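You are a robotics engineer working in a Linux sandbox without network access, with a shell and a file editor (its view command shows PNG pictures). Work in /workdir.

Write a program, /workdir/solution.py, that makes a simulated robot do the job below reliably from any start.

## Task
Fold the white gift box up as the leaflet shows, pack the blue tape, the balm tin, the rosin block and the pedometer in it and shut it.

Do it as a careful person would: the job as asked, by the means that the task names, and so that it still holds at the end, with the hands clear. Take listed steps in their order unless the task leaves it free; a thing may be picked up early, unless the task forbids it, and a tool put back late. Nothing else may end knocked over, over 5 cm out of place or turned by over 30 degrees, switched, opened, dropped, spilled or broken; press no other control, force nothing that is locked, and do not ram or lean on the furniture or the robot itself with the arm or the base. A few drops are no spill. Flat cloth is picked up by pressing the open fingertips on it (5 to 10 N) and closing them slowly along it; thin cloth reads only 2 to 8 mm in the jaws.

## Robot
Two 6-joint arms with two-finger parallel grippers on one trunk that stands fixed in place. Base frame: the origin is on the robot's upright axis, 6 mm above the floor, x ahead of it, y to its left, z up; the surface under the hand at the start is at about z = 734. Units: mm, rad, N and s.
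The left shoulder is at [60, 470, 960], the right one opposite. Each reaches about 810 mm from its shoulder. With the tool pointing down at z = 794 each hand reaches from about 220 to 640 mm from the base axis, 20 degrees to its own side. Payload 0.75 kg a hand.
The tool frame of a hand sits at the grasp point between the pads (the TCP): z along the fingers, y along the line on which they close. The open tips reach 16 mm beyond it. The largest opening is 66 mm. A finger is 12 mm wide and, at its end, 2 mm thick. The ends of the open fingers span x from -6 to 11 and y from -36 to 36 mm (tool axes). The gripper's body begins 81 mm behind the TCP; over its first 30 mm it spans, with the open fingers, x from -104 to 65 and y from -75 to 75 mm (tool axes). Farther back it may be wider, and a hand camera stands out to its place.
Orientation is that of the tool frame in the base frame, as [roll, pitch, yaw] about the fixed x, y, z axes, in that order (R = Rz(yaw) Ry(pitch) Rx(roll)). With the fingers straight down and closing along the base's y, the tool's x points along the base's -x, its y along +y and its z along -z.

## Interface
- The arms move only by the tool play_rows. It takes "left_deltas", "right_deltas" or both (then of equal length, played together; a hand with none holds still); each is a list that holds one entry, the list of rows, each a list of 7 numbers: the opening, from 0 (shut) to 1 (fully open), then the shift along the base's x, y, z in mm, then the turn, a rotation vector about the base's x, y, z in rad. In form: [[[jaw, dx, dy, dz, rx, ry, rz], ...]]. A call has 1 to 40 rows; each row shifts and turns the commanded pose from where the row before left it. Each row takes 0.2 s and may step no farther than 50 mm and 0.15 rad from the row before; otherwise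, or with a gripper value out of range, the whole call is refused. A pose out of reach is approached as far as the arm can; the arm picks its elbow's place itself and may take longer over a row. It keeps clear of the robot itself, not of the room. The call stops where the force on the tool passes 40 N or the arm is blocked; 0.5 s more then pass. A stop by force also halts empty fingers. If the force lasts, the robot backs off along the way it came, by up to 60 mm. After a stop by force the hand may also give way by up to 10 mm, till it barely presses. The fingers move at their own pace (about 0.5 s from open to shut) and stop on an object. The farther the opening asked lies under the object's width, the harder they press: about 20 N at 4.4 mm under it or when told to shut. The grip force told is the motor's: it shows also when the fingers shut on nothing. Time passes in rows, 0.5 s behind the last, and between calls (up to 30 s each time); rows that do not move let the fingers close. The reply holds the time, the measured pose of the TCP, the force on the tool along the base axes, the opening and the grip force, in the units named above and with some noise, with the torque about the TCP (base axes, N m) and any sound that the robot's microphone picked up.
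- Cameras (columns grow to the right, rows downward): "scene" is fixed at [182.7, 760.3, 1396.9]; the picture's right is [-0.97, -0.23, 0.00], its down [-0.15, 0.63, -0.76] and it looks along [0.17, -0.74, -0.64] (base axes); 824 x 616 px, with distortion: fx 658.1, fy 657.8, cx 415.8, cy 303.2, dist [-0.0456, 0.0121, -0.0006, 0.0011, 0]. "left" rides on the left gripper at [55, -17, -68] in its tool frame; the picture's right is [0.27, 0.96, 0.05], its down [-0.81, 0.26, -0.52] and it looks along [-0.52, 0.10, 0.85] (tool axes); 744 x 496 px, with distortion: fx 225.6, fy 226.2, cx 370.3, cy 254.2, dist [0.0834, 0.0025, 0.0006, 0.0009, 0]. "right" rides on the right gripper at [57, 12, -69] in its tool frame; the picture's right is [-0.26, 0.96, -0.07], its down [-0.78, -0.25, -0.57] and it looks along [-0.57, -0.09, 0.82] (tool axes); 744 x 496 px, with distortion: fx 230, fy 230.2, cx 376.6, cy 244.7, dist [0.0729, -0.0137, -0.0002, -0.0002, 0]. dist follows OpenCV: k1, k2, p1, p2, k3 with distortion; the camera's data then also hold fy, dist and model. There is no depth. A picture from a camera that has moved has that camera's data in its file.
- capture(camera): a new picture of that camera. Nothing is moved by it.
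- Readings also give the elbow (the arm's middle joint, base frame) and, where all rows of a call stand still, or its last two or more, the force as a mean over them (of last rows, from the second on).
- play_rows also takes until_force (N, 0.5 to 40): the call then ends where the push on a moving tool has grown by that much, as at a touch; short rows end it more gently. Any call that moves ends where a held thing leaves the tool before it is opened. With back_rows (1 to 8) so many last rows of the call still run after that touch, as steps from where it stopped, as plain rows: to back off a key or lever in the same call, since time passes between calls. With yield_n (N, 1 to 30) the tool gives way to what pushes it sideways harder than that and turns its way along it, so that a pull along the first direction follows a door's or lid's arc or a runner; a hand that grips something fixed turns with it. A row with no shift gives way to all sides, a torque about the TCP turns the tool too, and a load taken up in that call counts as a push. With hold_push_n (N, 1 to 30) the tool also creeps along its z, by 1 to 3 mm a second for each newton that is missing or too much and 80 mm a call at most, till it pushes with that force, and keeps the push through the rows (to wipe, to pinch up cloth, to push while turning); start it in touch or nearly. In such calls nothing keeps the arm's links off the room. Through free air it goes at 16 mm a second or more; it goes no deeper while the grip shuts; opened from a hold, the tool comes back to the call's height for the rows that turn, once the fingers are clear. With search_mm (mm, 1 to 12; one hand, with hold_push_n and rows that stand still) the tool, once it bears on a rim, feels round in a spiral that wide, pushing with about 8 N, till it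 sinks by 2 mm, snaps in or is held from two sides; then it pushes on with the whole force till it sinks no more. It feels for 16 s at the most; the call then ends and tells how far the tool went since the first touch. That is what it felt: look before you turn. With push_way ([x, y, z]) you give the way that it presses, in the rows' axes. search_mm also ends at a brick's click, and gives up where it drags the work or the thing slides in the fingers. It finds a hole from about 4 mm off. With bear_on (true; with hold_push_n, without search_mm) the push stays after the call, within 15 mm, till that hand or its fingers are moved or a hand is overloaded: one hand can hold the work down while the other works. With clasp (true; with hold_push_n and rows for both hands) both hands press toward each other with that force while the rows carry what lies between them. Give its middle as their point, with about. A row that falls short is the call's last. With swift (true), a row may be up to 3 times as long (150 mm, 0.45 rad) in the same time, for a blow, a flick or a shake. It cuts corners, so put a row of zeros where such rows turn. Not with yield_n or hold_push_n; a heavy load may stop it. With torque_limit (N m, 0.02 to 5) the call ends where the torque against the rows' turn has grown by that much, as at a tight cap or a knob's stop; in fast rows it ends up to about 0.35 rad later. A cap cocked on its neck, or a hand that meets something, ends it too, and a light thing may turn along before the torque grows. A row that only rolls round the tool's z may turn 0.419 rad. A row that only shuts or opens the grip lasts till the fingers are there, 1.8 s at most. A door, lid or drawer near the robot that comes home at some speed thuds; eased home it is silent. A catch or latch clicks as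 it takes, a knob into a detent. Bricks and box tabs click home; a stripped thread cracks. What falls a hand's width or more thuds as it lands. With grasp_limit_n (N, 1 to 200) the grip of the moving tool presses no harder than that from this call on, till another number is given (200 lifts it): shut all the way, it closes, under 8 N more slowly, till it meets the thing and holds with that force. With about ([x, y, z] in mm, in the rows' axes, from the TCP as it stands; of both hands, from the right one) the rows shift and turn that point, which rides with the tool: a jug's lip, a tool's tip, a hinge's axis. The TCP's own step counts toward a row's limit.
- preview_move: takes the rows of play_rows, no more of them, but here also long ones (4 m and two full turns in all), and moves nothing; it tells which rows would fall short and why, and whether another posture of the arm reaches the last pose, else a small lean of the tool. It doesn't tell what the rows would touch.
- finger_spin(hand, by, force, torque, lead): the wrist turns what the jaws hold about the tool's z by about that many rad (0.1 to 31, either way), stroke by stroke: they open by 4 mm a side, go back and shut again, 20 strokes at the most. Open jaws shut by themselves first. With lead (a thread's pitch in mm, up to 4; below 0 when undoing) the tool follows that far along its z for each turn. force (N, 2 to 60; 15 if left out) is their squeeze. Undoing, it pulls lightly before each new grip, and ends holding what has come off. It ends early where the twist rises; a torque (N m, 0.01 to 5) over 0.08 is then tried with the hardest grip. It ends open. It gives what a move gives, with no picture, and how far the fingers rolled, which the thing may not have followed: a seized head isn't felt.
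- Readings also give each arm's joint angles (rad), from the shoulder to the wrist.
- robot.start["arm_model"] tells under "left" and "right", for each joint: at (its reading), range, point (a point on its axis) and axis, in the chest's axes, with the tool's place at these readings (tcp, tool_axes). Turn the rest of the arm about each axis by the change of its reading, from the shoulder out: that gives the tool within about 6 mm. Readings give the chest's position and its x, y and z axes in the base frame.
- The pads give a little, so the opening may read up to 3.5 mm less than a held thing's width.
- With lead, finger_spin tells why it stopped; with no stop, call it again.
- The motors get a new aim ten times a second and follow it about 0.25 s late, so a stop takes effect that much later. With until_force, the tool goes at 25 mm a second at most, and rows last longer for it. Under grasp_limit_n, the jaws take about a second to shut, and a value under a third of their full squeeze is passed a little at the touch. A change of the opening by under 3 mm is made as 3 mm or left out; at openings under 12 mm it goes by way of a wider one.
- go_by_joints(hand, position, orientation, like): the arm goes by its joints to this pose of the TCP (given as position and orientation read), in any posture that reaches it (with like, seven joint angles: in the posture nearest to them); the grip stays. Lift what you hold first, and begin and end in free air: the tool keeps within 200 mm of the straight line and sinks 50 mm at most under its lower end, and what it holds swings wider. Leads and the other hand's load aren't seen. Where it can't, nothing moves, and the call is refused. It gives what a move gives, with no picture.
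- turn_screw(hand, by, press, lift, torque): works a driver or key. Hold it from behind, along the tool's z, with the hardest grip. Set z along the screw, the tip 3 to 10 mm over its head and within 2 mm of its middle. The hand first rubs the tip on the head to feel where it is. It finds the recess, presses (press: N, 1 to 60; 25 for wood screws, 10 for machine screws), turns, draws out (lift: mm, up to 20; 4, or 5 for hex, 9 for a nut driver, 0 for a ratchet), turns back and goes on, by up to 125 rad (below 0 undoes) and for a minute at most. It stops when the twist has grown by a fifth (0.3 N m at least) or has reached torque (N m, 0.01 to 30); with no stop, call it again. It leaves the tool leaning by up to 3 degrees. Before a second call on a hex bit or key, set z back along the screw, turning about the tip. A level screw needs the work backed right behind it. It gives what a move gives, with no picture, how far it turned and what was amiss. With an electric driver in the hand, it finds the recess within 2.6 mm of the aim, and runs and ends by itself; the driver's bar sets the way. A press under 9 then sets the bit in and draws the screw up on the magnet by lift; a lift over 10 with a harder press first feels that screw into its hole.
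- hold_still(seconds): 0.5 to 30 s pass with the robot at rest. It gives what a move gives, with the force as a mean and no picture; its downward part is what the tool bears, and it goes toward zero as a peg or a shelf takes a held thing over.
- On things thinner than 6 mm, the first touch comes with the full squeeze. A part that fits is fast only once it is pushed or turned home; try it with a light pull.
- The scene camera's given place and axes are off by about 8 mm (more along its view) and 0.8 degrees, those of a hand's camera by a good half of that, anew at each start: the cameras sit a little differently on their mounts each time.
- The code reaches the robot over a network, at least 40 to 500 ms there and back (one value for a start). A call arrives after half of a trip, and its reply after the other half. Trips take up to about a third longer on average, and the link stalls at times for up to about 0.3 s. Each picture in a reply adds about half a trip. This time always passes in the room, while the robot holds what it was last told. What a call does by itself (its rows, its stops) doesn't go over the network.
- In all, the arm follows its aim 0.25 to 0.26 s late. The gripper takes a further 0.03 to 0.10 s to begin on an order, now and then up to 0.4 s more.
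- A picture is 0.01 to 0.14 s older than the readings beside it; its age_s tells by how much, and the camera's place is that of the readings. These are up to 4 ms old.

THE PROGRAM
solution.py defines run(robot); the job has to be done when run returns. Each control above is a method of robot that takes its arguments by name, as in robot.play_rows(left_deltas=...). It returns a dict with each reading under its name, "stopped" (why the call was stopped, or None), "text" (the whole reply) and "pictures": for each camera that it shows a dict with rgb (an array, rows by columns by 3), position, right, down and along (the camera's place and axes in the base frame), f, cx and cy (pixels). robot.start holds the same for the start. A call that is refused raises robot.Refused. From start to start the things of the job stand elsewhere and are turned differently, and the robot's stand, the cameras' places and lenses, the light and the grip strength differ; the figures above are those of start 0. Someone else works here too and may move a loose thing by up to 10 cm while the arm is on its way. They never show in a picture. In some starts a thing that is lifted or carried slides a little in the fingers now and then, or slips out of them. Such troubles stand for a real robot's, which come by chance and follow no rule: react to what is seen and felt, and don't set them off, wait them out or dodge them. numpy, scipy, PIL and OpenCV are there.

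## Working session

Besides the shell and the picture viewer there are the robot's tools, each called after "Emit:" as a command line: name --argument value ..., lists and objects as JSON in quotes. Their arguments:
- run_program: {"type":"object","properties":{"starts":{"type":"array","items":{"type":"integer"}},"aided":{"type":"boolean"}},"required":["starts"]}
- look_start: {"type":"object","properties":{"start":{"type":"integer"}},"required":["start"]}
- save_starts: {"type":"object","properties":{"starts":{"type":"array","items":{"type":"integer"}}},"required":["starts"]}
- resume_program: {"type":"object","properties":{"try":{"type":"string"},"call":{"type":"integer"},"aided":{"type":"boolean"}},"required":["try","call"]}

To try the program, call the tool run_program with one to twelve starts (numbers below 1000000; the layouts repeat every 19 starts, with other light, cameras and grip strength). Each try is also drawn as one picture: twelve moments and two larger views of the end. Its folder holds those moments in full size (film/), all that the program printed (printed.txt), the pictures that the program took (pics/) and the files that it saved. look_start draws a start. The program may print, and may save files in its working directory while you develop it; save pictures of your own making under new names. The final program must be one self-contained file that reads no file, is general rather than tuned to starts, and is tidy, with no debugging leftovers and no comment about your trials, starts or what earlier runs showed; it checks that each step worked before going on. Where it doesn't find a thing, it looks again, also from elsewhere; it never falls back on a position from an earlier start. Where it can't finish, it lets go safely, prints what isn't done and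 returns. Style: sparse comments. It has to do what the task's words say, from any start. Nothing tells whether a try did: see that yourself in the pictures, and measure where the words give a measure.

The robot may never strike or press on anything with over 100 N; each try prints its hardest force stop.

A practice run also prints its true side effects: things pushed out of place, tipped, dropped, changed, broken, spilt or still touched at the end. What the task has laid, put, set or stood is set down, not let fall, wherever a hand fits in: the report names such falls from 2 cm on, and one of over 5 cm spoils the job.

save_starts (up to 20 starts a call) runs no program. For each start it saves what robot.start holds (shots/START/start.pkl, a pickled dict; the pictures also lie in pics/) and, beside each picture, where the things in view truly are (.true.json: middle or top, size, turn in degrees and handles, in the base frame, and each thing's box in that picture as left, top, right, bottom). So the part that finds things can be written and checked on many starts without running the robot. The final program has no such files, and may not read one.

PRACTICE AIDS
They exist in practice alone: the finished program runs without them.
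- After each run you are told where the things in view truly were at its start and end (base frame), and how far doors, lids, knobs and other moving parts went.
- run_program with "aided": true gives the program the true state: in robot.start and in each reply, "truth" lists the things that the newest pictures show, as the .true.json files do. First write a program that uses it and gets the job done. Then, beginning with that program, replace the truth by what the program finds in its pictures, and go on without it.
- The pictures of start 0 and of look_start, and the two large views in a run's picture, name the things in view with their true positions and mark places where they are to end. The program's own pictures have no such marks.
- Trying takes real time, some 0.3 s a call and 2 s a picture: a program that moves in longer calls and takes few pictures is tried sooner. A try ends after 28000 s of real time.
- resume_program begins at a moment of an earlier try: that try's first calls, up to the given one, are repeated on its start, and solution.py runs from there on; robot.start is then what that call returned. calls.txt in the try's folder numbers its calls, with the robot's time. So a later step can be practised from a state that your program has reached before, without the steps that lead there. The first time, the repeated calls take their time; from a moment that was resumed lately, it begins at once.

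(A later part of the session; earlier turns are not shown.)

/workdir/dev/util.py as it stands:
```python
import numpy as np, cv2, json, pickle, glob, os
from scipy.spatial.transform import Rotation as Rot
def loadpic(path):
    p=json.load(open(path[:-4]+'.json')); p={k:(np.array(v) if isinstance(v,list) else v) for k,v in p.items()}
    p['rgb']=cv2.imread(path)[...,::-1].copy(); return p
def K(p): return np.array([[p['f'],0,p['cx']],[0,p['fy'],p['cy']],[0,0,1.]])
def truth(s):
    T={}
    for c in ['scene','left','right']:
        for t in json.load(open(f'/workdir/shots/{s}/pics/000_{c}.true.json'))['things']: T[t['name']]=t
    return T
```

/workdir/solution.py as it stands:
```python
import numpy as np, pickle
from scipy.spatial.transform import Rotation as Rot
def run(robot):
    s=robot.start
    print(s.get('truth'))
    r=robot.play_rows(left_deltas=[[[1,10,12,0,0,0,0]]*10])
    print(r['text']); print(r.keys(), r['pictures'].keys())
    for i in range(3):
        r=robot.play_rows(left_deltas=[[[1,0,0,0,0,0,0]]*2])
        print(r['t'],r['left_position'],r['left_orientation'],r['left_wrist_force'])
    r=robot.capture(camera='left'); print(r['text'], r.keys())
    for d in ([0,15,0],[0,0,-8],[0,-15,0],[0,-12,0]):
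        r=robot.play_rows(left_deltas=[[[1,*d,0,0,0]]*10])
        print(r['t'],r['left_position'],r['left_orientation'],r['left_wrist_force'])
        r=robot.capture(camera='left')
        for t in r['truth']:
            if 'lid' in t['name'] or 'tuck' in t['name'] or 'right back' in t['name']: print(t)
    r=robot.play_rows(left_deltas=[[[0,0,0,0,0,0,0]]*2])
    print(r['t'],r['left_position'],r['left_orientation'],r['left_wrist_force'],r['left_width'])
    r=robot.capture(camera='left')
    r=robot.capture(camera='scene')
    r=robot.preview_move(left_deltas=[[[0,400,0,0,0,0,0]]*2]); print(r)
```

View /workdir/tmp/m.png

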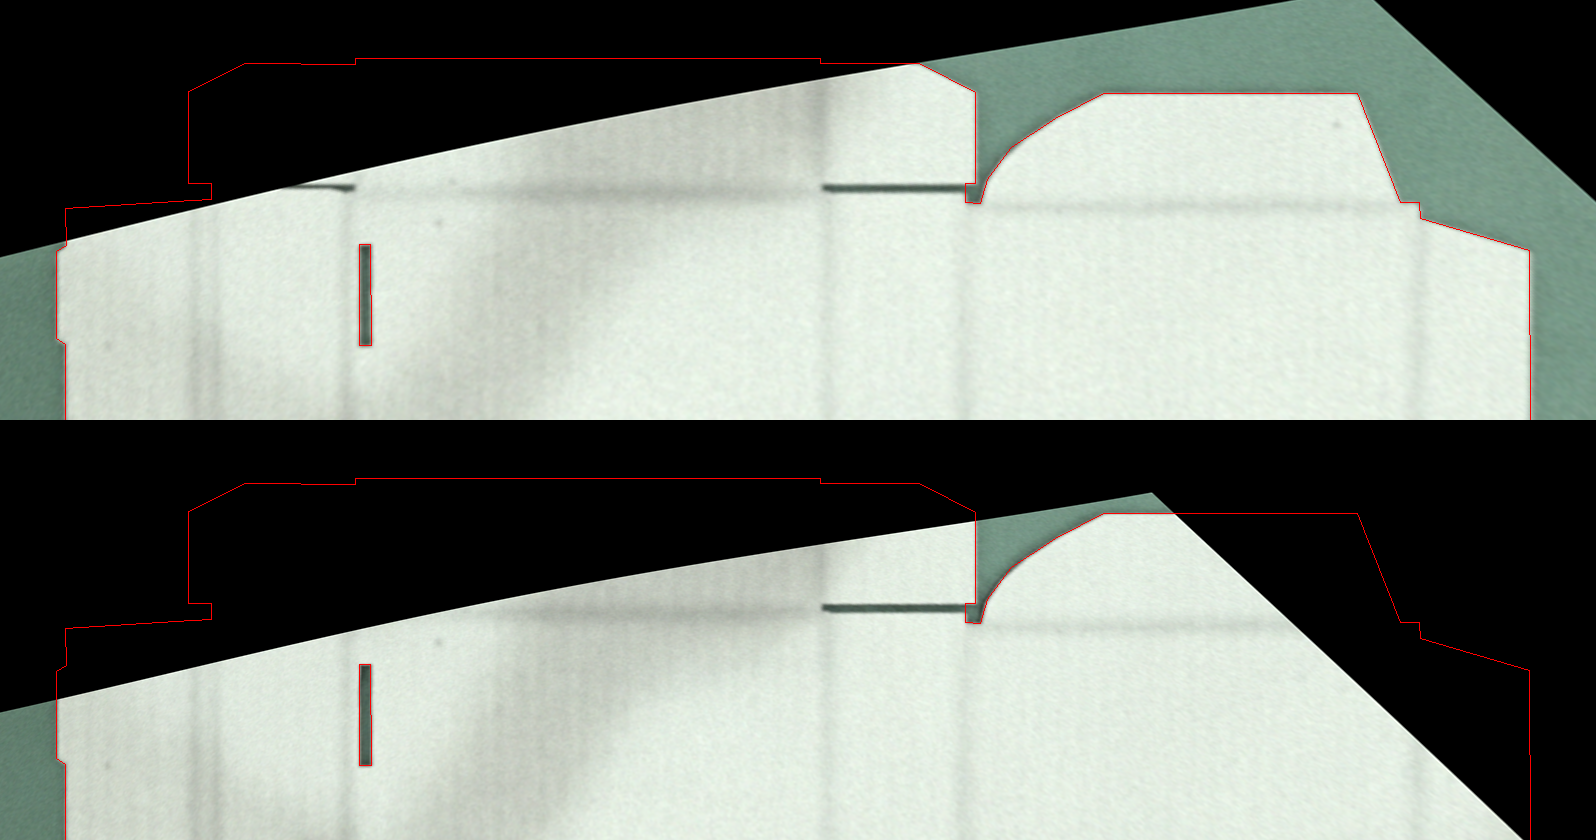

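```bash
cd /workdir; cat > dev/probe.py <<'E'
import numpy as np, pickle
from scipy.spatial.transform import Rotation as Rot
def unit(v): v=np.asarray(v,float); return v/np.linalg.norm(v)
def run(robot):
    s=robot.start; LOG=[]
    cmd={h:[np.array(s[h+'_position']),Rot.from_euler('xyz',s[h+'_orientation'])] for h in ('left','right')}
    def go(h,p,R,jaw=1,v=25,pic=False):
        p0,R0=cmd[h]; d=np.array(p)-p0; w=(R*R0.inv()).as_rotvec()
        n=int(max(1,np.ceil(np.linalg.norm(d)/v),np.ceil(np.linalg.norm(w)/(v/250))))
        n=min(n,40)
        r=robot.play_rows(**{h+'_deltas':[[[jaw,*(d/n),*(w/n)]]*n+[[jaw,0,0,0,0,0,0]]*(n<40)]})
        cmd[h]=[np.array(p,float),R]
        if r['stopped']: print(r['stopped'])
        e=dict(h=h,p=np.array(p,float),R=R.as_matrix(),r={k:v for k,v in r.items() if k not in('text','truth')},n=n)
        if pic: e['pic']=robot.capture(camera=h)['pictures'][h]
        LOG.append(e)
    c=np.array([t for t in s['truth'] if t['name']=='white gift box'][0]['centre'])
    rng=np.random.default_rng(1)
    D=Rot.from_euler('xyz',[np.pi,0,np.pi])
    for h,sg in (('left',1),('right',-1)):
        for i in range(26):
            tilt=rng.uniform(0,.9); az=-sg*.95+rng.uniform(-.6,.6); roll=rng.uniform(-1.4,1.4)
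            R=Rot.from_euler('z',az)*Rot.from_euler('y',-tilt)*D*Rot.from_euler('z',roll)
            z=R.as_matrix()[:,2]; hh=rng.uniform(50,170)
            p=c+[rng.uniform(-60,30),rng.uniform(-60,60)+(70 if sg>0 else -70),hh]
            p[:2]-=z[:2]*hh*.5
            go(h,p,R,jaw=1 if i<23 else (25-i)/3,pic=True)
        for k in range(3):
            for d in [2]*6+[-2]*8:
                go(h,cmd[h][0]+np.eye(3)[k]*d,cmd[h][1],jaw=0)
        go(h,[330,sg*380,1000],D)
    pickle.dump((s,LOG),open('log.pkl','wb'))
E
cp dev/probe.py solution.py
```

```text
(no output)
```

Emit:
run_program --starts '[0,16,2]' --aided true

```text
start 0: the program ran to its end; ended at 289 s after 190 calls; force stops 0; side effects: none; picture: runs/004_start0/film.png
truly, at the start (base frame, mm): white gift box middle [390.0, 57.0, 735.0], turned -14.0 degrees; blue tape middle [272.0, -260.0, 748.0], turned 16.0 degrees; white gift box inside top [391.0, 58.0, 737.0], turned -14.0 degrees; balm tin middle [288.0, -204.0, 748.0], turned -5.0 degrees; rosin block middle [359.0, -218.0, 748.0], turned 115.0 degrees; pedometer middle [374.0, -292.0, 747.0], turned 23.0 degrees; white gift box left front ear middle [261.0, -28.0, 735.0], turned to -0.0 degrees (shut 90.0, open 0.0); white gift box front wall middle [364.0, -51.0, 735.0], turned to -0.0 degrees (shut 90.0, open 0.0); white gift box left side middle [288.0, 81.0, 735.0], turned to 0.0 degrees (shut 90.0, open 0.0); white gift box wall top middle [358.0, -78.0, 735.0], turned to -0.0 degrees (shut 90.0, open 0.0); white gift box inner wall middle [352.0, -104.0, 735.0], turned to 0.0 degrees (shut 90.0, open 0.0); gift goods tray middle [313.0, -247.0, 739.0], turned -92.0 degrees; white gift box right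 front ear middle [467.0, -77.0, 735.0], turned to -0.0 degrees (shut 90.0, open 0.0); white gift box left back ear middle [314.0, 188.0, 735.0], turned to 0.0 degrees (shut 90.0, open 0.0); white gift box right side middle [493.0, 32.0, 735.0], turned to 0.0 degrees (shut 90.0, open 0.0); white gift box back wall middle [416.0, 164.0, 735.0], turned to -0.0 degrees (shut 90.0, open 0.0)
truly, at the end (base frame, mm): white gift box middle [390.0, 57.0, 735.0], turned -14.0 degrees; blue tape middle [272.0, -260.0, 748.0], turned 16.0 degrees; white gift box inside top [391.0, 58.0, 737.0], turned -14.0 degrees; balm tin middle [288.0, -204.0, 748.0], turned -5.0 degrees; rosin block middle [359.0, -218.0, 748.0], turned 115.0 degrees; pedometer middle [374.0, -292.0, 747.0], turned 23.0 degrees; white gift box left lid wing middle [349.0, 292.0, 735.0], turned to 0.0 degrees (shut 90.0, open 0.0); gift goods tray middle [313.0, -247.0, 739.0], turned -92.0 degrees; white gift box left back ear middle [314.0, 188.0, 735.0], turned to 0.0 degrees (shut 90.0, open 0.0); white gift box lid middle [441.0, 267.0, 735.0], turned to 0.0 degrees (shut 90.0, open 0.0); white gift box lid flap middle [465.0, 365.0, 735.0], turned to 0.0 degrees (shut 90.0, open 0.0); white gift box inner wall middle [352.0, -104.0, 735.0], turned to 0.0 degrees (shut 90.0, open 0.0); white gift box back wall middle [416.0, 164.0, 735.0], turned to -0.0 degrees (shut 90.0, open 0.0); white gift box wall top middle [358.0, -78.0, 735.0], turned to -0.0 degrees (shut 90.0, open 0.0); white gift box left side middle [288.0, 81.0, 735.0], turned to 0.0 degrees (shut 90.0, open 0.0); white gift box right front ear middle [467.0, -77.0, 735.0], turned to -0.0 degrees (shut 90.0, open 0.0)
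truly, parts that move: white gift box left front ear turns from 90 (shut) to 0 (open) degrees: -0 at the start, -0 to -0 on the way, -0 at the end; white gift box front wall turns from 90 (shut) to 0 (open) degrees: -0 at the start, -0 to -0 on the way, -0 at the end; white gift box left side turns from 90 (shut) to 0 (open) degrees: 0 at the start, 0 to 0 on the way, 0 at the end; white gift box wall top turns from 90 (shut) to 0 (open) degrees: -0 at the start, -0 to -0 on the way, -0 at the end; white gift box inner wall turns from 90 (shut) to 0 (open) degrees: 0 at the start, 0 to 0 on the way, 0 at the end; white gift box right front ear turns from 90 (shut) to 0 (open) degrees: -0 at the start, -0 to -0 on the way, -0 at the end; white gift box left back ear turns from 90 (shut) to 0 (open) degrees: 0 at the start, 0 to 0 on the way, 0 at the end; white gift box right side turns from 90 (shut) to 0 (open) degrees: 0 at the start, 0 to 0 on the way, 0 at the end

start 16: the program ran to its end; ended at 251 s after 190 calls; force stops 0; side effects: none; picture: runs/004_start16/film.png
truly, at the start (base frame, mm): white gift box middle [373.0, 19.0, 750.0], turned -16.0 degrees; blue tape middle [407.0, -366.0, 763.0], turned -71.0 degrees; white gift box inside top [373.0, 21.0, 752.0], turned -16.0 degrees; balm tin middle [418.0, -294.0, 763.0], turned -102.0 degrees; rosin block middle [310.0, -330.0, 763.0], turned -42.0 degrees; pedometer middle [323.0, -406.0, 762.0], turned -145.0 degrees; white gift box left front ear middle [241.0, -61.0, 750.0], turned to -0.0 degrees (shut 90.0, open 0.0); white gift box left side middle [271.0, 48.0, 750.0], turned to 0.0 degrees (shut 90.0, open 0.0); white gift box front wall middle [343.0, -88.0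, 750.0], turned to -0.0 degrees (shut 90.0, open 0.0); white gift box wall top middle [335.0, -114.0, 750.0], turned to -0.0 degrees (shut 90.0, open 0.0); white gift box inner wall middle [328.0, -140.0, 750.0], turned to 0.0 degrees (shut 90.0, open 0.0); gift goods tray middle [369.0, -348.0, 754.0], turned 104.0 degrees; white gift box left back ear middle [301.0, 154.0, 750.0], turned to 0.0 degrees (shut 90.0, open 0.0); white gift box back wall middle [403.0, 126.0, 750.0], turned to -0.0 degrees (shut 90.0, open 0.0); white gift box right front ear middle [444.0, -118.0, 750.0], turned to -0.0 degrees (shut 90.0, open 0.0); white gift box right side middle [475.0, -10.0, 750.0], turned to 0.0 degrees (shut 90.0, open 0.0)
truly, at the end (base frame, mm): white gift box middle [372.0, 20.0, 751.0], turned -16.0 degrees; blue tape middle [407.0, -366.0, 763.0], turned -71.0 degrees; white gift box inside top [373.0, 21.0, 752.0], turned -16.0 degrees; balm tin middle [418.0, -294.0, 763.0], turned -102.0 degrees; rosin block middle [310.0, -330.0, 763.0], turned -42.0 degrees; pedometer middle [323.0, -406.0, 762.0], turned -145.0 degrees; white gift box left lid wing middle [340.0, 257.0, 751.0], turned to 0.0 degrees (shut 90.0, open 0.0); white gift box left back ear middle [301.0, 155.0, 751.0], turned to 0.0 degrees (shut 90.0, open 0.0); white gift box lid middle [431.0, 228.0, 750.0], turned to 0.0 degrees (shut 90.0, open 0.0); white gift box lid flap middle [459.0, 325.0, 750.0], turned to 0.0 degrees (shut 90.0, open 0.0); white gift box back wall middle [403.0, 126.0, 751.0], turned to -0.0 degrees (shut 90.0, open 0.0); gift goods tray middle [369.0, -348.0, 754.0], turned 104.0 degrees; white gift box right lid wing middle [524.0, 205.0, 751.0], turned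 to 0.0 degrees (shut 90.0, open 0.0); white gift box left side middle [271.0, 49.0, 751.0], turned to 0.0 degrees (shut 90.0, open 0.0); white gift box right back ear middle [504.0, 97.0, 751.0], turned to 0.0 degrees (shut 90.0, open 0.0); white gift box inner wall middle [327.0, -139.0, 751.0], turned to -0.0 degrees (shut 90.0, open 0.0)
truly, parts that move: white gift box left front ear turns from 90 (shut) to 0 (open) degrees: -0 at the start, -0 to -0 on the way, 0 at the end; white gift box left side turns from 90 (shut) to 0 (open) degrees: 0 at the start, 0 to 0 on the way, 0 at the end; white gift box front wall turns from 90 (shut) to 0 (open) degrees: -0 at the start, -0 to -0 on the way, 0 at the end; white gift box wall top turns from 90 (shut) to 0 (open) degrees: -0 at the start, -0 to -0 on the way, -0 at the end; white gift box inner wall turns from 90 (shut) to 0 (open) degrees: 0 at the start, 0 to 0 on the way, -0 at the end; white gift box left back ear turns from 90 (shut) to 0 (open) degrees: 0 at the start, 0 to 0 on the way, 0 at the end; white gift box back wall turns from 90 (shut) to 0 (open) degrees: -0 at the start, -0 to -0 on the way, -0 at the end; white gift box right front ear turns from 90 (shut) to 0 (open) degrees: -0 at the start, -0 to -0 on the way, 0 at the end

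start 2: the program ran to its end; ended at 244 s after 190 calls; force stops 0; side effects: none; picture: runs/004_start2/film.png
truly, at the start (base frame, mm): white gift box middle [428.0, 101.0, 733.0], turned -5.0 degrees; blue tape middle [452.0, -277.0, 745.0], turned -48.0 degrees; white gift box inside top [428.0, 103.0, 734.0], turned -5.0 degrees; balm tin middle [427.0, -180.0, 745.0], turned -120.0 degrees; rosin block middle [375.0, -264.0, 745.0], turned 20.0 degrees; pedometer middle [502.0, -205.0, 744.0], turned 110.0 degrees; gift goods tray middle [439.0, -228.0, 736.0], turned -24.0 degrees; white gift box left front ear middle [314.0, -2.0, 733.0], turned to -0.0 degrees (shut 90.0, open 0.0); white gift box left side middle [323.0, 110.0, 733.0], turned to 0.0 degrees (shut 90.0, open 0.0); white gift box front wall middle [419.0, -9.0, 733.0], turned to -0.0 degrees (shut 90.0, open 0.0); white gift box wall top middle [417.0, -37.0, 733.0], turned to -0.0 degrees (shut 90.0, open 0.0); white gift box inner wall middle [414.0, -63.0, 733.0], turned to 0.0 degrees (shut 90.0, open 0.0); white gift box left back ear middle [332.0, 220.0, 733.0], turned to 0.0 degrees (shut 90.0, open 0.0); white gift box back wall middle [437.0, 212.0, 733.0], turned to -0.0 degrees (shut 90.0, open 0.0); white gift box right front ear middle [524.0, -19.0, 733.0], turned to -0.0 degrees (shut 90.0, open 0.0); white gift box right side middle [533.0, 93.0, 733.0], turned to 0.0 degrees (shut 90.0, open 0.0)
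truly, at the end (base frame, mm): white gift box middle [428.0, 101.0, 733.0], turned -5.0 degrees; white gift box inside top [428.0, 103.0, 734.0], turned -5.0 degrees; balm tin middle [427.0, -180.0, 745.0], turned -120.0 degrees; pedometer middle [502.0, -205.0, 744.0], turned 110.0 degrees; white gift box left lid wing middle [350.0, 328.0, 733.0], turned to 0.0 degrees (shut 90.0, open 0.0); white gift box lid flap middle [454.0, 417.0, 733.0], turned to 0.0 degrees (shut 90.0, open 0.0); white gift box lid middle [445.0, 317.0, 733.0], turned to 0.0 degrees (shut 90.0, open 0.0); white gift box left back ear middle [332.0, 220.0, 733.0], turned to 0.0 degrees (shut 90.0, open 0.0); white gift box back wall middle [437.0, 212.0, 733.0], turned to -0.0 degrees (shut 90.0, open 0.0); white gift box right lid wing middle [541.0, 312.0, 733.0], turned to 0.0 degrees (shut 90.0, open 0.0); gift goods tray middle [439.0, -228.0, 736.0], turned -24.0 degrees
truly, parts that move: white gift box left front ear turns from 90 (shut) to 0 (open) degrees: -0 at the start, -0 to -0 on the way, -0 at the end; white gift box left side turns from 90 (shut) to 0 (open) degrees: 0 at the start, 0 to 0 on the way, 0 at the end; white gift box front wall turns from 90 (shut) to 0 (open) degrees: -0 at the start, -0 to -0 on the way, -0 at the end; white gift box wall top turns from 90 (shut) to 0 (open) degrees: -0 at the start, -0 to -0 on the way, -0 at the end; white gift box inner wall turns from 90 (shut) to 0 (open) degrees: 0 at the start, 0 to 0 on the way, 0 at the end; white gift box left back ear turns from 90 (shut) to 0 (open) degrees: 0 at the start, 0 to 0 on the way, 0 at the end; white gift box back wall turns from 90 (shut) to 0 (open) degrees: -0 at the start, -0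 to -0 on the way, -0 at the end; white gift box right front ear turns from 90 (shut) to 0 (open) degrees: -0 at the start, -0 to -0 on the way, -0 at the end
```

```bash
cd /workdir; ls runs/004_start0; cat > dev/kin0.py <<'E'
import numpy as np, cv2
from scipy.spatial.transform import Rotation as Rot
def rv(w): return cv2.Rodrigues(np.asarray(w,float))[0]
def lg(R): return Rot.from_matrix(R).as_rotvec()
def T_(R,p): T=np.eye(4); T[:3,:3]=R; T[:3,3]=p; return T
J6=[0,1,3,4,5,6]
class Kin:
    def __init__(s,start,h):
        m=start['arm_model'][h]; c=np.array(start['chest position'])
        s.q0=np.array(m['at'])[J6]; s.ax=np.array(m['axis'])[J6]; s.ax/=np.linalg.norm(s.ax,axis=1)[:,None]; s.pt=np.array(m['point'])[J6]+c; s.rng=np.array(m['range'])[J6]
        s.T0=T_(Rot.from_matrix(np.array(m['tool_axes']).T).as_matrix(),np.array(m['tcp'])+c)
    def fk(s,q,full=False):
        T=np.eye(4); A=[];P=[]
        for a,p,d in zip(s.ax,s.pt,q-s.q0):
            A.append(T[:3,:3]@a); P.append(T[:3,:3]@p+T[:3,3]); R=rv(a*d); T=T@T_(R,p-R@p)
        T=T@s.T0
        return (T,np.array(A),np.array(P)) if full else T
    def jac(s,q):
        T,A,P=s.fk(q,True); return T,np.vstack([np.cross(A,T[:3,3]-P).T,A.T])
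    def ik(s,G,q):
        q=np.array(q,float)
        for _ in range(30):
            T,J=s.jac(q); e=np.r_[G[:3,3]-T[:3,3],200*lg(G[:3,:3]@T[:3,:3].T)]; J[3:]*=200
            if abs(e).max()<1e-3: break
            q+=np.linalg.solve(J.T@J+np.eye(6)*(1+e@e*.5),J.T@e)
        return q,np.linalg.norm(e)
def readT(r,h): return T_(Rot.from_euler('xyz',r[h+'_orientation']).as_matrix(),r[h+'_position'])
E
cat > tmp/a.py <<'E'
import sys; sys.path.insert(0,'dev')
from util import *; from kin0 import *
np.set_printoptions(precision=1,suppress=True,linewidth=200)
for st in [0,16,2]:
  s,L=pickle.load(open(f'runs/004_start{st}/log.pkl','rb'))
  for h in ('left','right'):
    k=Kin(s,h); E=[];TA=[];FE=[]
    for i,e in enumerate([e for e in L if e['h']==h]):
        r=e['r']; q=np.array(r[h+'_joint angles'])[J6]; T=readT(r,h)
        FE.append(k.fk(q)[:3,3]-T[:3,3])
        q,_=k.ik(T,q); qc,err=k.ik(T_(e['R'],e['p']),q); _,J=k.jac(q)
        tau=J[:3].T@r[h+'_wrist_force']/1000+J[3:].T@r[h+'_torque']
        E.append(qc-q); TA.append(tau)
        if st==0 and h=='left' and (i<8 or 26<=i<41 or i>53): print(i,(T[:3,3]-e['p']),(qc-q)*1000,tau*10,round(err,1))
    E=np.array(E);TA=np.array(TA)
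    print(st,h,'fk err',np.mean(FE,0),np.std(FE,0),'|dq|',np.median(abs(E[:26]),0)*1000,'kp',np.array([np.polyfit(E[26:-1,j],-TA[26:-1,j],1)[0] for j in range(6)]), r['chest position'])
E
python3 tmp/a.py
```

```text
calls.txt
film
film.png
log.pkl
pics
printed.txt
solution.py
0 [-0.8  1.  -1.5] [ -3.9  -4.1   1.2   7.6 -10.3  -2.1] [  1.9   5.3 -35.4  -3.4 -20.9   0.2] 0.0
1 [-25.2  -9.1  55.2] [ -180.    207.2   -41.6 -1535.3   288.5   746.4] [-8.8 -8.3 -8.8  0.5  3.2  0.4] 0.0
2 [34.3 14.4  4. ] [ 115.    62.6 -272.8 -709.6 -645.3 1249.2] [ -4.  -11.3 -11.9   0.1   6.9   0.2] 0.0
3 [ -8.1 -52.3  23.7] [ -152.9   103.4  -273.7  -373.6  -715.6 -1132.5] [ -0.8 -11.3  -9.1   1.    4.8   1.1] 0.0
4 [ 32.3 -61.   24.3] [ -53.   -10.6  275.1 -424.9  269.6 -131. ] [ -5.8 -12.3 -21.3  -2.5   6.1  -1.6] 0.0
5 [-21.1 -61.5 -36.7] [ -322.4   -60.2  -204.    141.3  -753.1 -1563.2] [15.1 29.6 22.   1.2 -9.9  1.4] 0.0
6 [-28.1 -23.9  49.3] [ -97.6  293.8 -522.2 -469.9 -893.3   64.4] [ 18.   30.2  28.   -0.5 -12.1  -0.4] 0.0
7 [ -7.5 -38.2  -3.2] [ -230.    -14.4   -91.2   359.9  -485.5 -2149.5] [10.5 24.9  8.3  0.2 -5.1  0.3] 0.0
26 [-70.  -38.6  33.2] [ -488.8   -61.1   529.1  -854.4 -1381.9 -1270.6] [  9.2  -1.4 -44.7  -0.2 -25.7   0. ] 0.0
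27 [-70.5 -37.8  33.3] [ -488.8   -56.3   523.2  -865.7 -1382.9 -1256.2] [  7.9   0.6 -37.7  -0.2 -22.   -0.2] 0.0
28 [-71.3 -36.9  33.4] [ -488.6   -51.6   517.8  -878.7 -1385.6 -1242.7] [  8.2   5.1 -23.9   1.7 -15.7   0.3] 0.0
29 [-71.6 -35.9  33.2] [ -488.5   -48.2   512.4  -888.1 -1387.7 -1231.1] [ 3.3 11.4  2.5  1.4 -1.6 -0. ] 0.0
30 [-72.2 -35.4  33.2] [ -488.1   -45.1   508.5  -900.8 -1390.4 -1217.8] [ 0.2 24.5 30.2  2.5  7.9 -0.1] 0.0
31 [-72.7 -34.4  33. ] [ -488.7   -40.1   500.8  -909.  -1389.6 -1210.1] [ 1.5 18.7 34.8  3.4 15.8  0.3] 0.0
32 [-70.8 -34.5  33. ] [ -484.2   -44.5   506.7  -898.9 -1387.8 -1217.1] [-3.8 14.   6.8 -2.   0.2 -0.7] 0.0
33 [-69.7 -35.   33.3] [ -481.6   -47.6   512.   -890.  -1385.5 -1225.6] [ 1.5  9.5 -1.7  0.2 -4.  -0.1] 0.0
34 [-69.4 -36.1  33.1] [ -482.6   -52.8   518.1  -879.  -1384.1 -1238.7] [ -1.4   3.8 -19.5  -2.1 -12.6   0. ] 0.0
35 [-69.1 -37.   33.2] [ -482.3   -55.9   522.7  -869.6 -1381.2 -1248.1] [  2.6   3.9 -30.7  -0.8 -20.1   0.2] 0.0
36 [-68.7 -38.3  33.9] [ -483.3   -59.7   530.1  -858.4 -1381.2 -1261.1] [ -1.2   4.4 -39.1  -3.1 -28.8   0. ] 0.0
37 [-69.3 -39.   34.2] [ -485.8   -60.9   532.8  -847.1 -1378.8 -1278.3] [  1.1  -2.7 -45.5  -2.5 -29.3   0.2] 0.0
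38 [-68.7 -38.2  34.5] [ -483.2   -60.8   533.9  -836.  -1377.3 -1288.1] [ -1.6   5.9 -36.5  -3.4 -27.2   0.2] 0.0
39 [-68.5 -38.9  34.4] [ -484.5   -64.2   537.7  -822.2 -1374.5 -1303.4] [  0.5  -2.1 -44.5  -2.3 -29.6   0.5] 0.0
40 [-69.7 -38.6  34.4] [ -491.9   -61.2   534.2  -832.5 -1380.  -1299.1] [  2.1   1.7 -42.   -1.9 -27.8   0.3] 0.0
54 [-70.6 -35.5  39.8] [ -476.1   -45.1   529.2  -824.2 -1370.6 -1293.8] [-4.3 11.7 46.2  2.4 21.6 -0.1] 0.0
55 [-70.9 -35.2  38.3] [ -477.1   -53.1   530.1  -844.7 -1372.2 -1270.5] [-5.9 13.9 41.8  1.3 17.9  0.1] 0.0
56 [-70.9 -35.4  37.5] [ -477.4   -59.5   531.3  -866.2 -1372.  -1249.2] [-4.6 19.2 42.1  1.8 15.2  0.3] 0.0
57 [-70.7 -34.8  36.4] [ -477.1   -66.4   532.   -887.  -1374.3 -1223.8] [ 1.3 17.4 37.9  4.  13.   0.3] 0.0
58 [-70.3 -35.3  35.6] [ -476.    -75.    536.2  -911.4 -1376.6 -1196.9] [-3.8 14.2 35.6  1.7 13.8  0.2] 0.0
59 [-70.5 -34.5  34.2] [ -476.2   -81.7   535.8  -933.8 -1379.4 -1173.7] [-4.2 19.7 31.6  0.4  8.4 -0.2] 0.0
60 [-70.5 -34.5  36.2] [ -476.2   -74.4   537.9  -910.9 -1383.6 -1198.1] [-1.4 16.  27.2  1.  10.7 -0.4] 0.0
61 [-70.4 -35.4  38.2] [ -476.6   -67.    539.8  -889.  -1383.4 -1222.9] [-4.5  3.1 10.3 -1.2  8.   0.1] 0.0
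62 [-69.7 -36.9  40.3] [ -475.3   -60.    542.3  -869.  -1380.2 -1243.4] [-5.2 -3.  -1.7 -2.   3.1  0.3] 0.0
63 [-69.3 -38.7  42.5] [ -476.2   -52.6   544.4  -847.3 -1376.3 -1266.6] [ -2.1 -16.4 -24.5  -2.8  -5.3   0.1] 0.0
64 [-69.1 -39.2  44. ] [ -476.1   -45.4   544.5  -826.3 -1375.6 -1289.8] [  1.  -19.4 -22.1  -0.8  -2.4   0.4] 0.0
65 [-69.3 -38.8  44.9] [ -477.    -37.4   541.5  -803.5 -1375.4 -1314.6] [ -0.2 -18.1 -23.8  -1.3  -4.2   0.4] 0.0
66 [-69.5 -38.5  44.8] [ -476.3   -32.3   539.   -785.1 -1374.8 -1335.4] [ -4.8 -17.2 -16.9  -3.4  -0.    0.1] 0.0
67 [-69.5 -38.3  44.6] [ -476.7   -28.3   537.1  -763.8 -1374.7 -1358.4] [  0.8 -19.3 -23.2  -1.2  -3.3  -0. ] 0.0
68 [-71.8 -39.7  41.4] [ -338.7  -287.4   279.8   109.7  -735.3 -2090.3] [ 0.5 -3.4 30.3  4.4  9.3  0.2] 0.0
0 left fk err [ 0.1 -0.3 -0.1] [0.3 0.3 0.3] |dq| [288.7 138.5 367.4 619.3 971.  945.1] kp [  26.1   16.5   85.5    1.8 -117.     0.2] [0.1, -0.3, 959.9]
0 right fk err [ 0.2 -0.4 -0.1] [0.3 0.3 0.4] |dq| [ 147.9  123.2  183.   808.9  674.5 1127.5] kp [ 90.   69.6 -37.7   0.1  75.2   0. ] [0.1, -0.3, 959.9]
16 left fk err [0.1 0.  0.1] [0.3 0.3 0.3] |dq| [ 263.3  175.7  276.6  472.3  650.8 1184.8] kp [ 36.9  42.9 160.6   2.2 -41.3   0.3] [0.0, 0.1, 960.1]
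16 right fk err [-0.1  0.1  0.2] [0.3 0.3 0.3] |dq| [ 126.1   89.4  103.5  574.8  601.4 1361.5] kp [ 58.7  82.  197.   -0.    2.   -0. ] [0.0, 0.1, 960.1]
2 left fk err [-0.1 -0.  -0.1] [0.2 0.2 0.3] |dq| [ 158.8  189.4  175.3  337.7  402.7 1136.9] kp [ 18.6  32.3 376.6  -4.4 -42.3  -0.2] [-0.1, -0.0, 959.9]
2 right fk err [-0.2 -0.  -0.2] [0.3 0.3 0.4] |dq| [ 79.6 126.3 172.7 703.8 376.8 687.2] kp [ 70.4  61.7 178.2  -0.9  49.2   0.2] [-0.1, -0.0, 959.9]
```

```bash
cd /workdir; cat > tmp/a2.py <<'E'
import sys; sys.path.insert(0,'dev')
from util import *; from kin0 import *
np.set_printoptions(precision=2,suppress=True,linewidth=200)
s,L=pickle.load(open(f'runs/004_start0/log.pkl','rb'))
base=set(L[0]['r']); t=0
for e in L[:7]:
    r=e['r']; print(e['n'],round(r['t']-t,1),e['p'],r['left_position'],r['left_joint angles'],np.linalg.norm(lg(readT(r,'left')[:3,:3]@e['R'].T)).round(2),{k:r[k] for k in r if k not in base}); t=r['t']
ks={}
for st in [0,16,2]:
  for e in pickle.load(open(f'runs/004_start{st}/log.pkl','rb'))[1]:
    for k in e['r']:
        if k not in base: ks.setdefault(k,[]).append(e['r'][k])
for k,v in ks.items(): print(k,len(v),v[:4])
E
python3 tmp/a2.py
```

```text
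8 2.7 [324.66 132.3  898.84] [323.9, 133.3, 897.3] [1.03, 0.161, 0.0, 2.012, -0.452, 0.644, 1.929] 0.01 {}
18 4.6 [388.97 147.33 788.31] [363.8, 138.2, 843.5] [0.841, 0.269, 0.0, 2.211, -2.52, 0.049, 2.841] 0.65 {'left hand out of reach, approached as far as the arm can': 'row 12 (row 12: joint 6 at its end (1 is at the shoulder); short by 6.0 mm and 0.07 rad)'}
12 1.6 [329.5  124.04 839.42] [363.8, 138.4, 843.4] [0.84, 0.269, 0.0, 2.213, -2.59, 0.049, 2.908] 0.6 {'left hand out of reach, approached as far as the arm can': "row 1 (row 1: the arm can't take that pose from this posture; short by 6.0 mm and 0.087 rad)"}
19 1.7 [371.16 191.88 818.65] [363.1, 139.6, 842.3] [0.836, 0.269, 0.0, 2.213, -2.616, 0.037, 2.909] 1.46 {'left hand out of reach, approached as far as the arm can': 'row 1 (row 1: joint 6 at its end (1 is at the shoulder); short by 4.0 mm and 0.07 rad)'}
13 2.3 [319.83 203.32 818.23] [352.1, 142.3, 842.5] [0.932, 0.271, 0.0, 2.311, -2.44, 0.307, 3.053] 0.53 {'left hand out of reach, approached as far as the arm can': 'row 4 (row 4: joint 6 at its end (1 is at the shoulder); short by 5.0 mm and 0.105 rad)'}
11 2.1 [380.07 208.74 878.2 ] [359.0, 147.2, 841.5] [0.838, 0.255, 0.0, 2.25, -2.684, 0.068, 3.03] 1.24 {'left hand out of reach, approached as far as the arm can': 'row 3 (row 3: joint 6 at its end (1 is at the shoulder); short by 4.0 mm and 0.035 rad)'}
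11 1.6 [387.1  170.13 792.48] [359.0, 146.2, 841.8] [0.836, 0.255, 0.0, 2.244, -2.672, 0.058, 3.016] 0.73 {'left hand out of reach, approached as far as the arm can': "row 1 (row 1: the arm can't take that pose from this posture; short by 7.0 mm and 0.087 rad)"}
left hand out of reach, approached as far as the arm can 24 ['row 12 (row 12: joint 6 at its end (1 is at the shoulder); short by 6.0 mm and 0.07 rad)', "row 1 (row 1: the arm can't take that pose from this posture; short by 6.0 mm and 0.087 rad)", 'row 1 (row 1: joint 6 at its end (1 is at the shoulder); short by 4.0 mm and 0.07 rad)', 'row 4 (row 4: joint 6 at its end (1 is at the shoulder); short by 5.0 mm and 0.105 rad)']
right joints allow a turn about the tool's z of 207 [[3.491, -2.443], [3.491, -2.618], [2.967, -2.967], [4.538, -1.571]]
right hand out of reach, approached as far as the arm can 27 ['row 2 (row 2: joint 6 at its end (1 is at the shoulder); short by 3.0 mm and 0.105 rad)', 'row 17 (row 17: joint 2 at its end (1 is at the shoulder); short by 3.0 mm and 0.087 rad)', 'row 4 (row 4: joint 6 at its end (1 is at the shoulder); short by 8.0 mm and 0.087 rad)', 'row 7 (row 7: joint 2 at its end (1 is at the shoulder); short by 5.0 mm and 0.035 rad)']
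```

```bash
cd /workdir; rm -rf runs/004_start*/log.pkl; mkdir -p src; cat > dev/kin1.py <<'E'
import numpy as np, cv2
from scipy.spatial.transform import Rotation as Rot
def rv(w): return cv2.Rodrigues(np.asarray(w,float))[0]
def lg(R): return Rot.from_matrix(R).as_rotvec()
def T_(R,p): T=np.eye(4); T[:3,:3]=R; T[:3,3]=p; return T
def rz(a): c,s=np.cos(a),np.sin(a); return np.array([[c,-s,0],[s,c,0],[0,0,1]])
def ry(a): c,s=np.cos(a),np.sin(a); return np.array([[c,0,s],[0,1,0],[-s,0,c]])
J6=[0,1,3,4,5,6]
LU,LF,LH,OFF=305.85,300.,199.74,0.19595
class Kin:
    def __init__(s,start,h):
        m=start['arm_model'][h]; s.sh=np.array(m['point'][1])+start['chest position']; s.rng=np.array(m['range'])[J6]
        s.sg=np.array([-1,1,1,-1,1,-1]) if h=='left' else np.ones(6)
    def fk(s,q,full=False):
        A=rz(q[0]); el=s.sh+A@ry(q[1]+OFF)[:,2]*LU; B=A@ry(q[1]+q[2]); w=el+B[:,2]*LF; C=B@rz(q[3]); R=C@ry(q[4])@rz(q[5])
        T=T_(R,w+R[:,2]*LH)
        if full: return T,np.array([A[:,2],A[:,1],A[:,1],B[:,2],C[:,1],R[:,2]]),np.array([s.sh,s.sh,el,w,w,w])
        return T
    def jac(s,q):
        T,A,P=s.fk(q,True); return T,np.vstack([np.cross(A,T[:3,3]-P).T,A.T])
    def ik(s,T):
        w=T[:3,3]-T[:3,2]*LH-s.sh; d=np.linalg.norm(w)
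        if d>LU+LF-3: return None
        q0=np.arctan2(w[1],w[0]); a=np.arccos(w[2]/d)
        q1=a-np.arccos((LU*LU+d*d-LF*LF)/(2*LU*d))-OFF; q12=a+np.arccos((LF*LF+d*d-LU*LU)/(2*LF*d))
        M=(rz(q0)@ry(q12)).T@T[:3,:3]
        return np.array([q0,q1,q12-q1,np.arctan2(M[1,2],M[0,2]),np.arccos(M[2,2]),np.arctan2(M[2,1],-M[2,0])])
def readT(r,h): return T_(Rot.from_euler('xyz',r[h+'_orientation']).as_matrix(),r[h+'_position'])
E
cat dev/kin1.py > solution.py; cat >> solution.py <<'E'
import pickle
def run(robot):
    s=robot.start; LOG=[]
    kin={h:Kin(s,h) for h in ('left','right')}; cmd={h:readT(s,h) for h in kin}
    def go(h,G,jaw=1,pic=False):
        k=kin[h]; a=k.ik(cmd[h]); b=k.ik(G)
        for n in range(1,200):
            Ts=[cmd[h]]+[k.fk(a+(b-a)*(i+1)/n) for i in range(n)]
            rows=np.array([[jaw,*(B[:3,3]-A[:3,3]),*lg(B[:3,:3]@A[:3,:3].T)] for A,B in zip(Ts,Ts[1:])])
            if np.linalg.norm(rows[:,1:4],axis=1).max()<30 and np.linalg.norm(rows[:,4:],axis=1).max()<.13: break
        rows=rows.tolist()+[[jaw,0,0,0,0,0,0]]
        for i in range(0,len(rows),40):
            r=robot.play_rows(**{h+'_deltas':[rows[i:i+40]]})
            if r['stopped'] or 'reach' in r['text']: print(r['text'])
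        cmd[h]=G
        e=dict(h=h,T=G,r={k:v for k,v in r.items() if k not in('text','truth')},n=n)
        if pic: e['pic']=robot.capture(camera=h)['pictures'][h]
        LOG.append(e)
    c=np.array([t for t in s['truth'] if t['name']=='white gift box'][0]['centre'])
    rng=np.random.default_rng(1)
    for h,sg in (('left',1),('right',-1)):
        i=0
        while i<26:
            tilt=rng.uniform(0,.8); az=rng.uniform(-3.2,3.2); roll=rng.uniform(-2.4,2.4)
            R=rz(az)@ry(tilt)@rz(-az-sg*.9)@ry(np.pi)@rz(roll)
            z=R@[-.3,0,1]; hh=rng.uniform(50,150)
            p=c+[rng.uniform(-60,30),rng.uniform(-60,60)+(70 if sg>0 else -70),hh]
            p[:2]-=z[:2]*hh*.6
            q=kin[h].ik(T_(R,p))
            if q is None or q[4]<.35 or q[4]>2 or abs(q[5])>2.8 or abs(q[3])>1.6 or q[1]>1.15 or z[2]>-.55: continue
            w=p-R[:,2]*150
            if w[0]<260 or w[0]>c[0]+110: continue
            go(h,T_(R,p),jaw=1 if i<23 else (25-i)/3,pic=True); i+=1
        go(h,T_(ry(np.pi),[380,sg*60,820]),0)
        for k in range(3):
            for d in [2]*6+[-2]*8:
                G=cmd[h].copy(); G[k,3]+=d; go(h,G,jaw=0)
        go(h,T_(ry(np.pi),[330,sg*380,1000]))
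    pickle.dump((s,LOG),open('log.pkl','wb'))
E
```

```text
(no output)
```

Emit:
run_program --starts '[0,16]' --aided true

```text
start 0: the program ran to its end; ended at 336 s after 192 calls; force stops 0; side effects: none; picture: runs/005_start0/film.png
truly, at the start (base frame, mm): white gift box middle [390.0, 57.0, 735.0], turned -14.0 degrees; blue tape middle [272.0, -260.0, 748.0], turned 16.0 degrees; white gift box inside top [391.0, 58.0, 737.0], turned -14.0 degrees; balm tin middle [288.0, -204.0, 748.0], turned -5.0 degrees; rosin block middle [359.0, -218.0, 748.0], turned 115.0 degrees; pedometer middle [374.0, -292.0, 747.0], turned 23.0 degrees; white gift box left front ear middle [261.0, -28.0, 735.0], turned to -0.0 degrees (shut 90.0, open 0.0); white gift box front wall middle [364.0, -51.0, 735.0], turned to -0.0 degrees (shut 90.0, open 0.0); white gift box left side middle [288.0, 81.0, 735.0], turned to 0.0 degrees (shut 90.0, open 0.0); white gift box wall top middle [358.0, -78.0, 735.0], turned to -0.0 degrees (shut 90.0, open 0.0); white gift box inner wall middle [352.0, -104.0, 735.0], turned to 0.0 degrees (shut 90.0, open 0.0); gift goods tray middle [313.0, -247.0, 739.0], turned -92.0 degrees; white gift box right front ear middle [467.0, -77.0, 735.0], turned to -0.0 degrees (shut 90.0, open 0.0); white gift box left back ear middle [314.0, 188.0, 735.0], turned to 0.0 degrees (shut 90.0, open 0.0); white gift box right side middle [493.0, 32.0, 735.0], turned to 0.0 degrees (shut 90.0, open 0.0); white gift box back wall middle [416.0, 164.0, 735.0], turned to -0.0 degrees (shut 90.0, open 0.0)
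truly, at the end (base frame, mm): white gift box middle [390.0, 57.0, 735.0], turned -14.0 degrees; blue tape middle [272.0, -260.0, 748.0], turned 16.0 degrees; white gift box inside top [391.0, 58.0, 737.0], turned -14.0 degrees; balm tin middle [288.0, -204.0, 748.0], turned -5.0 degrees; rosin block middle [359.0, -218.0, 748.0], turned 115.0 degrees; pedometer middle [374.0, -292.0, 747.0], turned 23.0 degrees; white gift box left lid wing middle [349.0, 292.0, 735.0], turned to 0.0 degrees (shut 90.0, open 0.0); gift goods tray middle [313.0, -247.0, 739.0], turned -92.0 degrees; white gift box lid flap middle [465.0, 365.0, 735.0], turned to 0.0 degrees (shut 90.0, open 0.0); white gift box lid middle [441.0, 267.0, 735.0], turned to 0.0 degrees (shut 90.0, open 0.0); white gift box left back ear middle [314.0, 188.0, 735.0], turned to 0.0 degrees (shut 90.0, open 0.0); white gift box back wall middle [416.0, 164.0, 735.0], turned to -0.0 degrees (shut 90.0, open 0.0); white gift box right lid wing middle [535.0, 248.0, 735.0], turned to 0.0 degrees (shut 90.0, open 0.0); white gift box inner wall middle [352.0, -104.0, 735.0], turned to 0.0 degrees (shut 90.0, open 0.0); white gift box wall top middle [358.0, -78.0, 735.0], turned to -0.0 degrees (shut 90.0, open 0.0); white gift box left side middle [288.0, 81.0, 735.0], turned to 0.0 degrees (shut 90.0, open 0.0)
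truly, parts that move: white gift box left front ear turns from 90 (shut) to 0 (open) degrees: -0 at the start, -0 to -0 on the way, -0 at the end; white gift box front wall turns from 90 (shut) to 0 (open) degrees: -0 at the start, -0 to -0 on the way, -0 at the end; white gift box left side turns from 90 (shut) to 0 (open) degrees: 0 at the start, 0 to 0 on the way, 0 at the end; white gift box wall top turns from 90 (shut) to 0 (open) degrees: -0 at the start, -0 to -0 on the way, -0 at the end; white gift box inner wall turns from 90 (shut) to 0 (open) degrees: 0 at the start, 0 to 0 on the way, 0 at the end; white gift box right front ear turns from 90 (shut) to 0 (open) degrees: -0 at the start, -0 to -0 on the way, -0 at the end; white gift box left back ear turns from 90 (shut) to 0 (open) degrees: 0 at the start, 0 to 0 on the way, 0 at the end; white gift box right side turns from 90 (shut) to 0 (open) degrees: 0 at the start, 0 to 0 on the way, 0 at the end

start 16: the program ran to its end; ended at 276 s after 192 calls; force stops 0; side effects: none; picture: runs/005_start16/film.png
truly, at the start (base frame, mm): white gift box middle [373.0, 19.0, 750.0], turned -16.0 degrees; blue tape middle [407.0, -366.0, 763.0], turned -71.0 degrees; white gift box inside top [373.0, 21.0, 752.0], turned -16.0 degrees; balm tin middle [418.0, -294.0, 763.0], turned -102.0 degrees; rosin block middle [310.0, -330.0, 763.0], turned -42.0 degrees; pedometer middle [323.0, -406.0, 762.0], turned -145.0 degrees; white gift box left front ear middle [241.0, -61.0, 750.0], turned to -0.0 degrees (shut 90.0, open 0.0); white gift box left side middle [271.0, 48.0, 750.0], turned to 0.0 degrees (shut 90.0, open 0.0); white gift box front wall middle [343.0, -88.0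, 750.0], turned to -0.0 degrees (shut 90.0, open 0.0); white gift box wall top middle [335.0, -114.0, 750.0], turned to -0.0 degrees (shut 90.0, open 0.0); white gift box inner wall middle [328.0, -140.0, 750.0], turned to 0.0 degrees (shut 90.0, open 0.0); gift goods tray middle [369.0, -348.0, 754.0], turned 104.0 degrees; white gift box left back ear middle [301.0, 154.0, 750.0], turned to 0.0 degrees (shut 90.0, open 0.0); white gift box back wall middle [403.0, 126.0, 750.0], turned to -0.0 degrees (shut 90.0, open 0.0); white gift box right front ear middle [444.0, -118.0, 750.0], turned to -0.0 degrees (shut 90.0, open 0.0); white gift box right side middle [475.0, -10.0, 750.0], turned to 0.0 degrees (shut 90.0, open 0.0)
truly, at the end (base frame, mm): white gift box middle [373.0, 19.0, 750.0], turned -16.0 degrees; blue tape middle [407.0, -366.0, 763.0], turned -71.0 degrees; white gift box inside top [373.0, 21.0, 752.0], turned -16.0 degrees; balm tin middle [418.0, -294.0, 763.0], turned -102.0 degrees; rosin block middle [310.0, -330.0, 763.0], turned -42.0 degrees; pedometer middle [323.0, -406.0, 762.0], turned -145.0 degrees; gift goods tray middle [369.0, -348.0, 754.0], turned 104.0 degrees; white gift box left lid wing middle [341.0, 256.0, 750.0], turned to 0.0 degrees (shut 90.0, open 0.0); white gift box lid flap middle [459.0, 324.0, 750.0], turned to 0.0 degrees (shut 90.0, open 0.0); white gift box lid middle [432.0, 227.0, 750.0], turned to 0.0 degrees (shut 90.0, open 0.0); white gift box left back ear middle [301.0, 154.0, 750.0], turned to 0.0 degrees (shut 90.0, open 0.0); white gift box inner wall middle [328.0, -140.0, 750.0], turned to 0.0 degrees (shut 90.0, open 0.0); white gift box wall top middle [335.0, -114.0, 750.0], turned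 to -0.0 degrees (shut 90.0, open 0.0); white gift box back wall middle [403.0, 126.0, 750.0], turned to -0.0 degrees (shut 90.0, open 0.0); white gift box right lid wing middle [525.0, 204.0, 750.0], turned to 0.0 degrees (shut 90.0, open 0.0); white gift box right front ear middle [444.0, -118.0, 750.0], turned to -0.0 degrees (shut 90.0, open 0.0)
truly, parts that move: white gift box left front ear turns from 90 (shut) to 0 (open) degrees: -0 at the start, -0 to -0 on the way, -0 at the end; white gift box left side turns from 90 (shut) to 0 (open) degrees: 0 at the start, 0 to 0 on the way, 0 at the end; white gift box front wall turns from 90 (shut) to 0 (open) degrees: -0 at the start, -0 to -0 on the way, -0 at the end; white gift box wall top turns from 90 (shut) to 0 (open) degrees: -0 at the start, -0 to -0 on the way, -0 at the end; white gift box inner wall turns from 90 (shut) to 0 (open) degrees: 0 at the start, 0 to 0 on the way, 0 at the end; white gift box left back ear turns from 90 (shut) to 0 (open) degrees: 0 at the start, 0 to 0 on the way, 0 at the end; white gift box back wall turns from 90 (shut) to 0 (open) degrees: -0 at the start, -0 to -0 on the way, -0 at the end; white gift box right front ear turns from 90 (shut) to 0 (open) degrees: -0 at the start, -0 to -0 on the way, -0 at the end
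```

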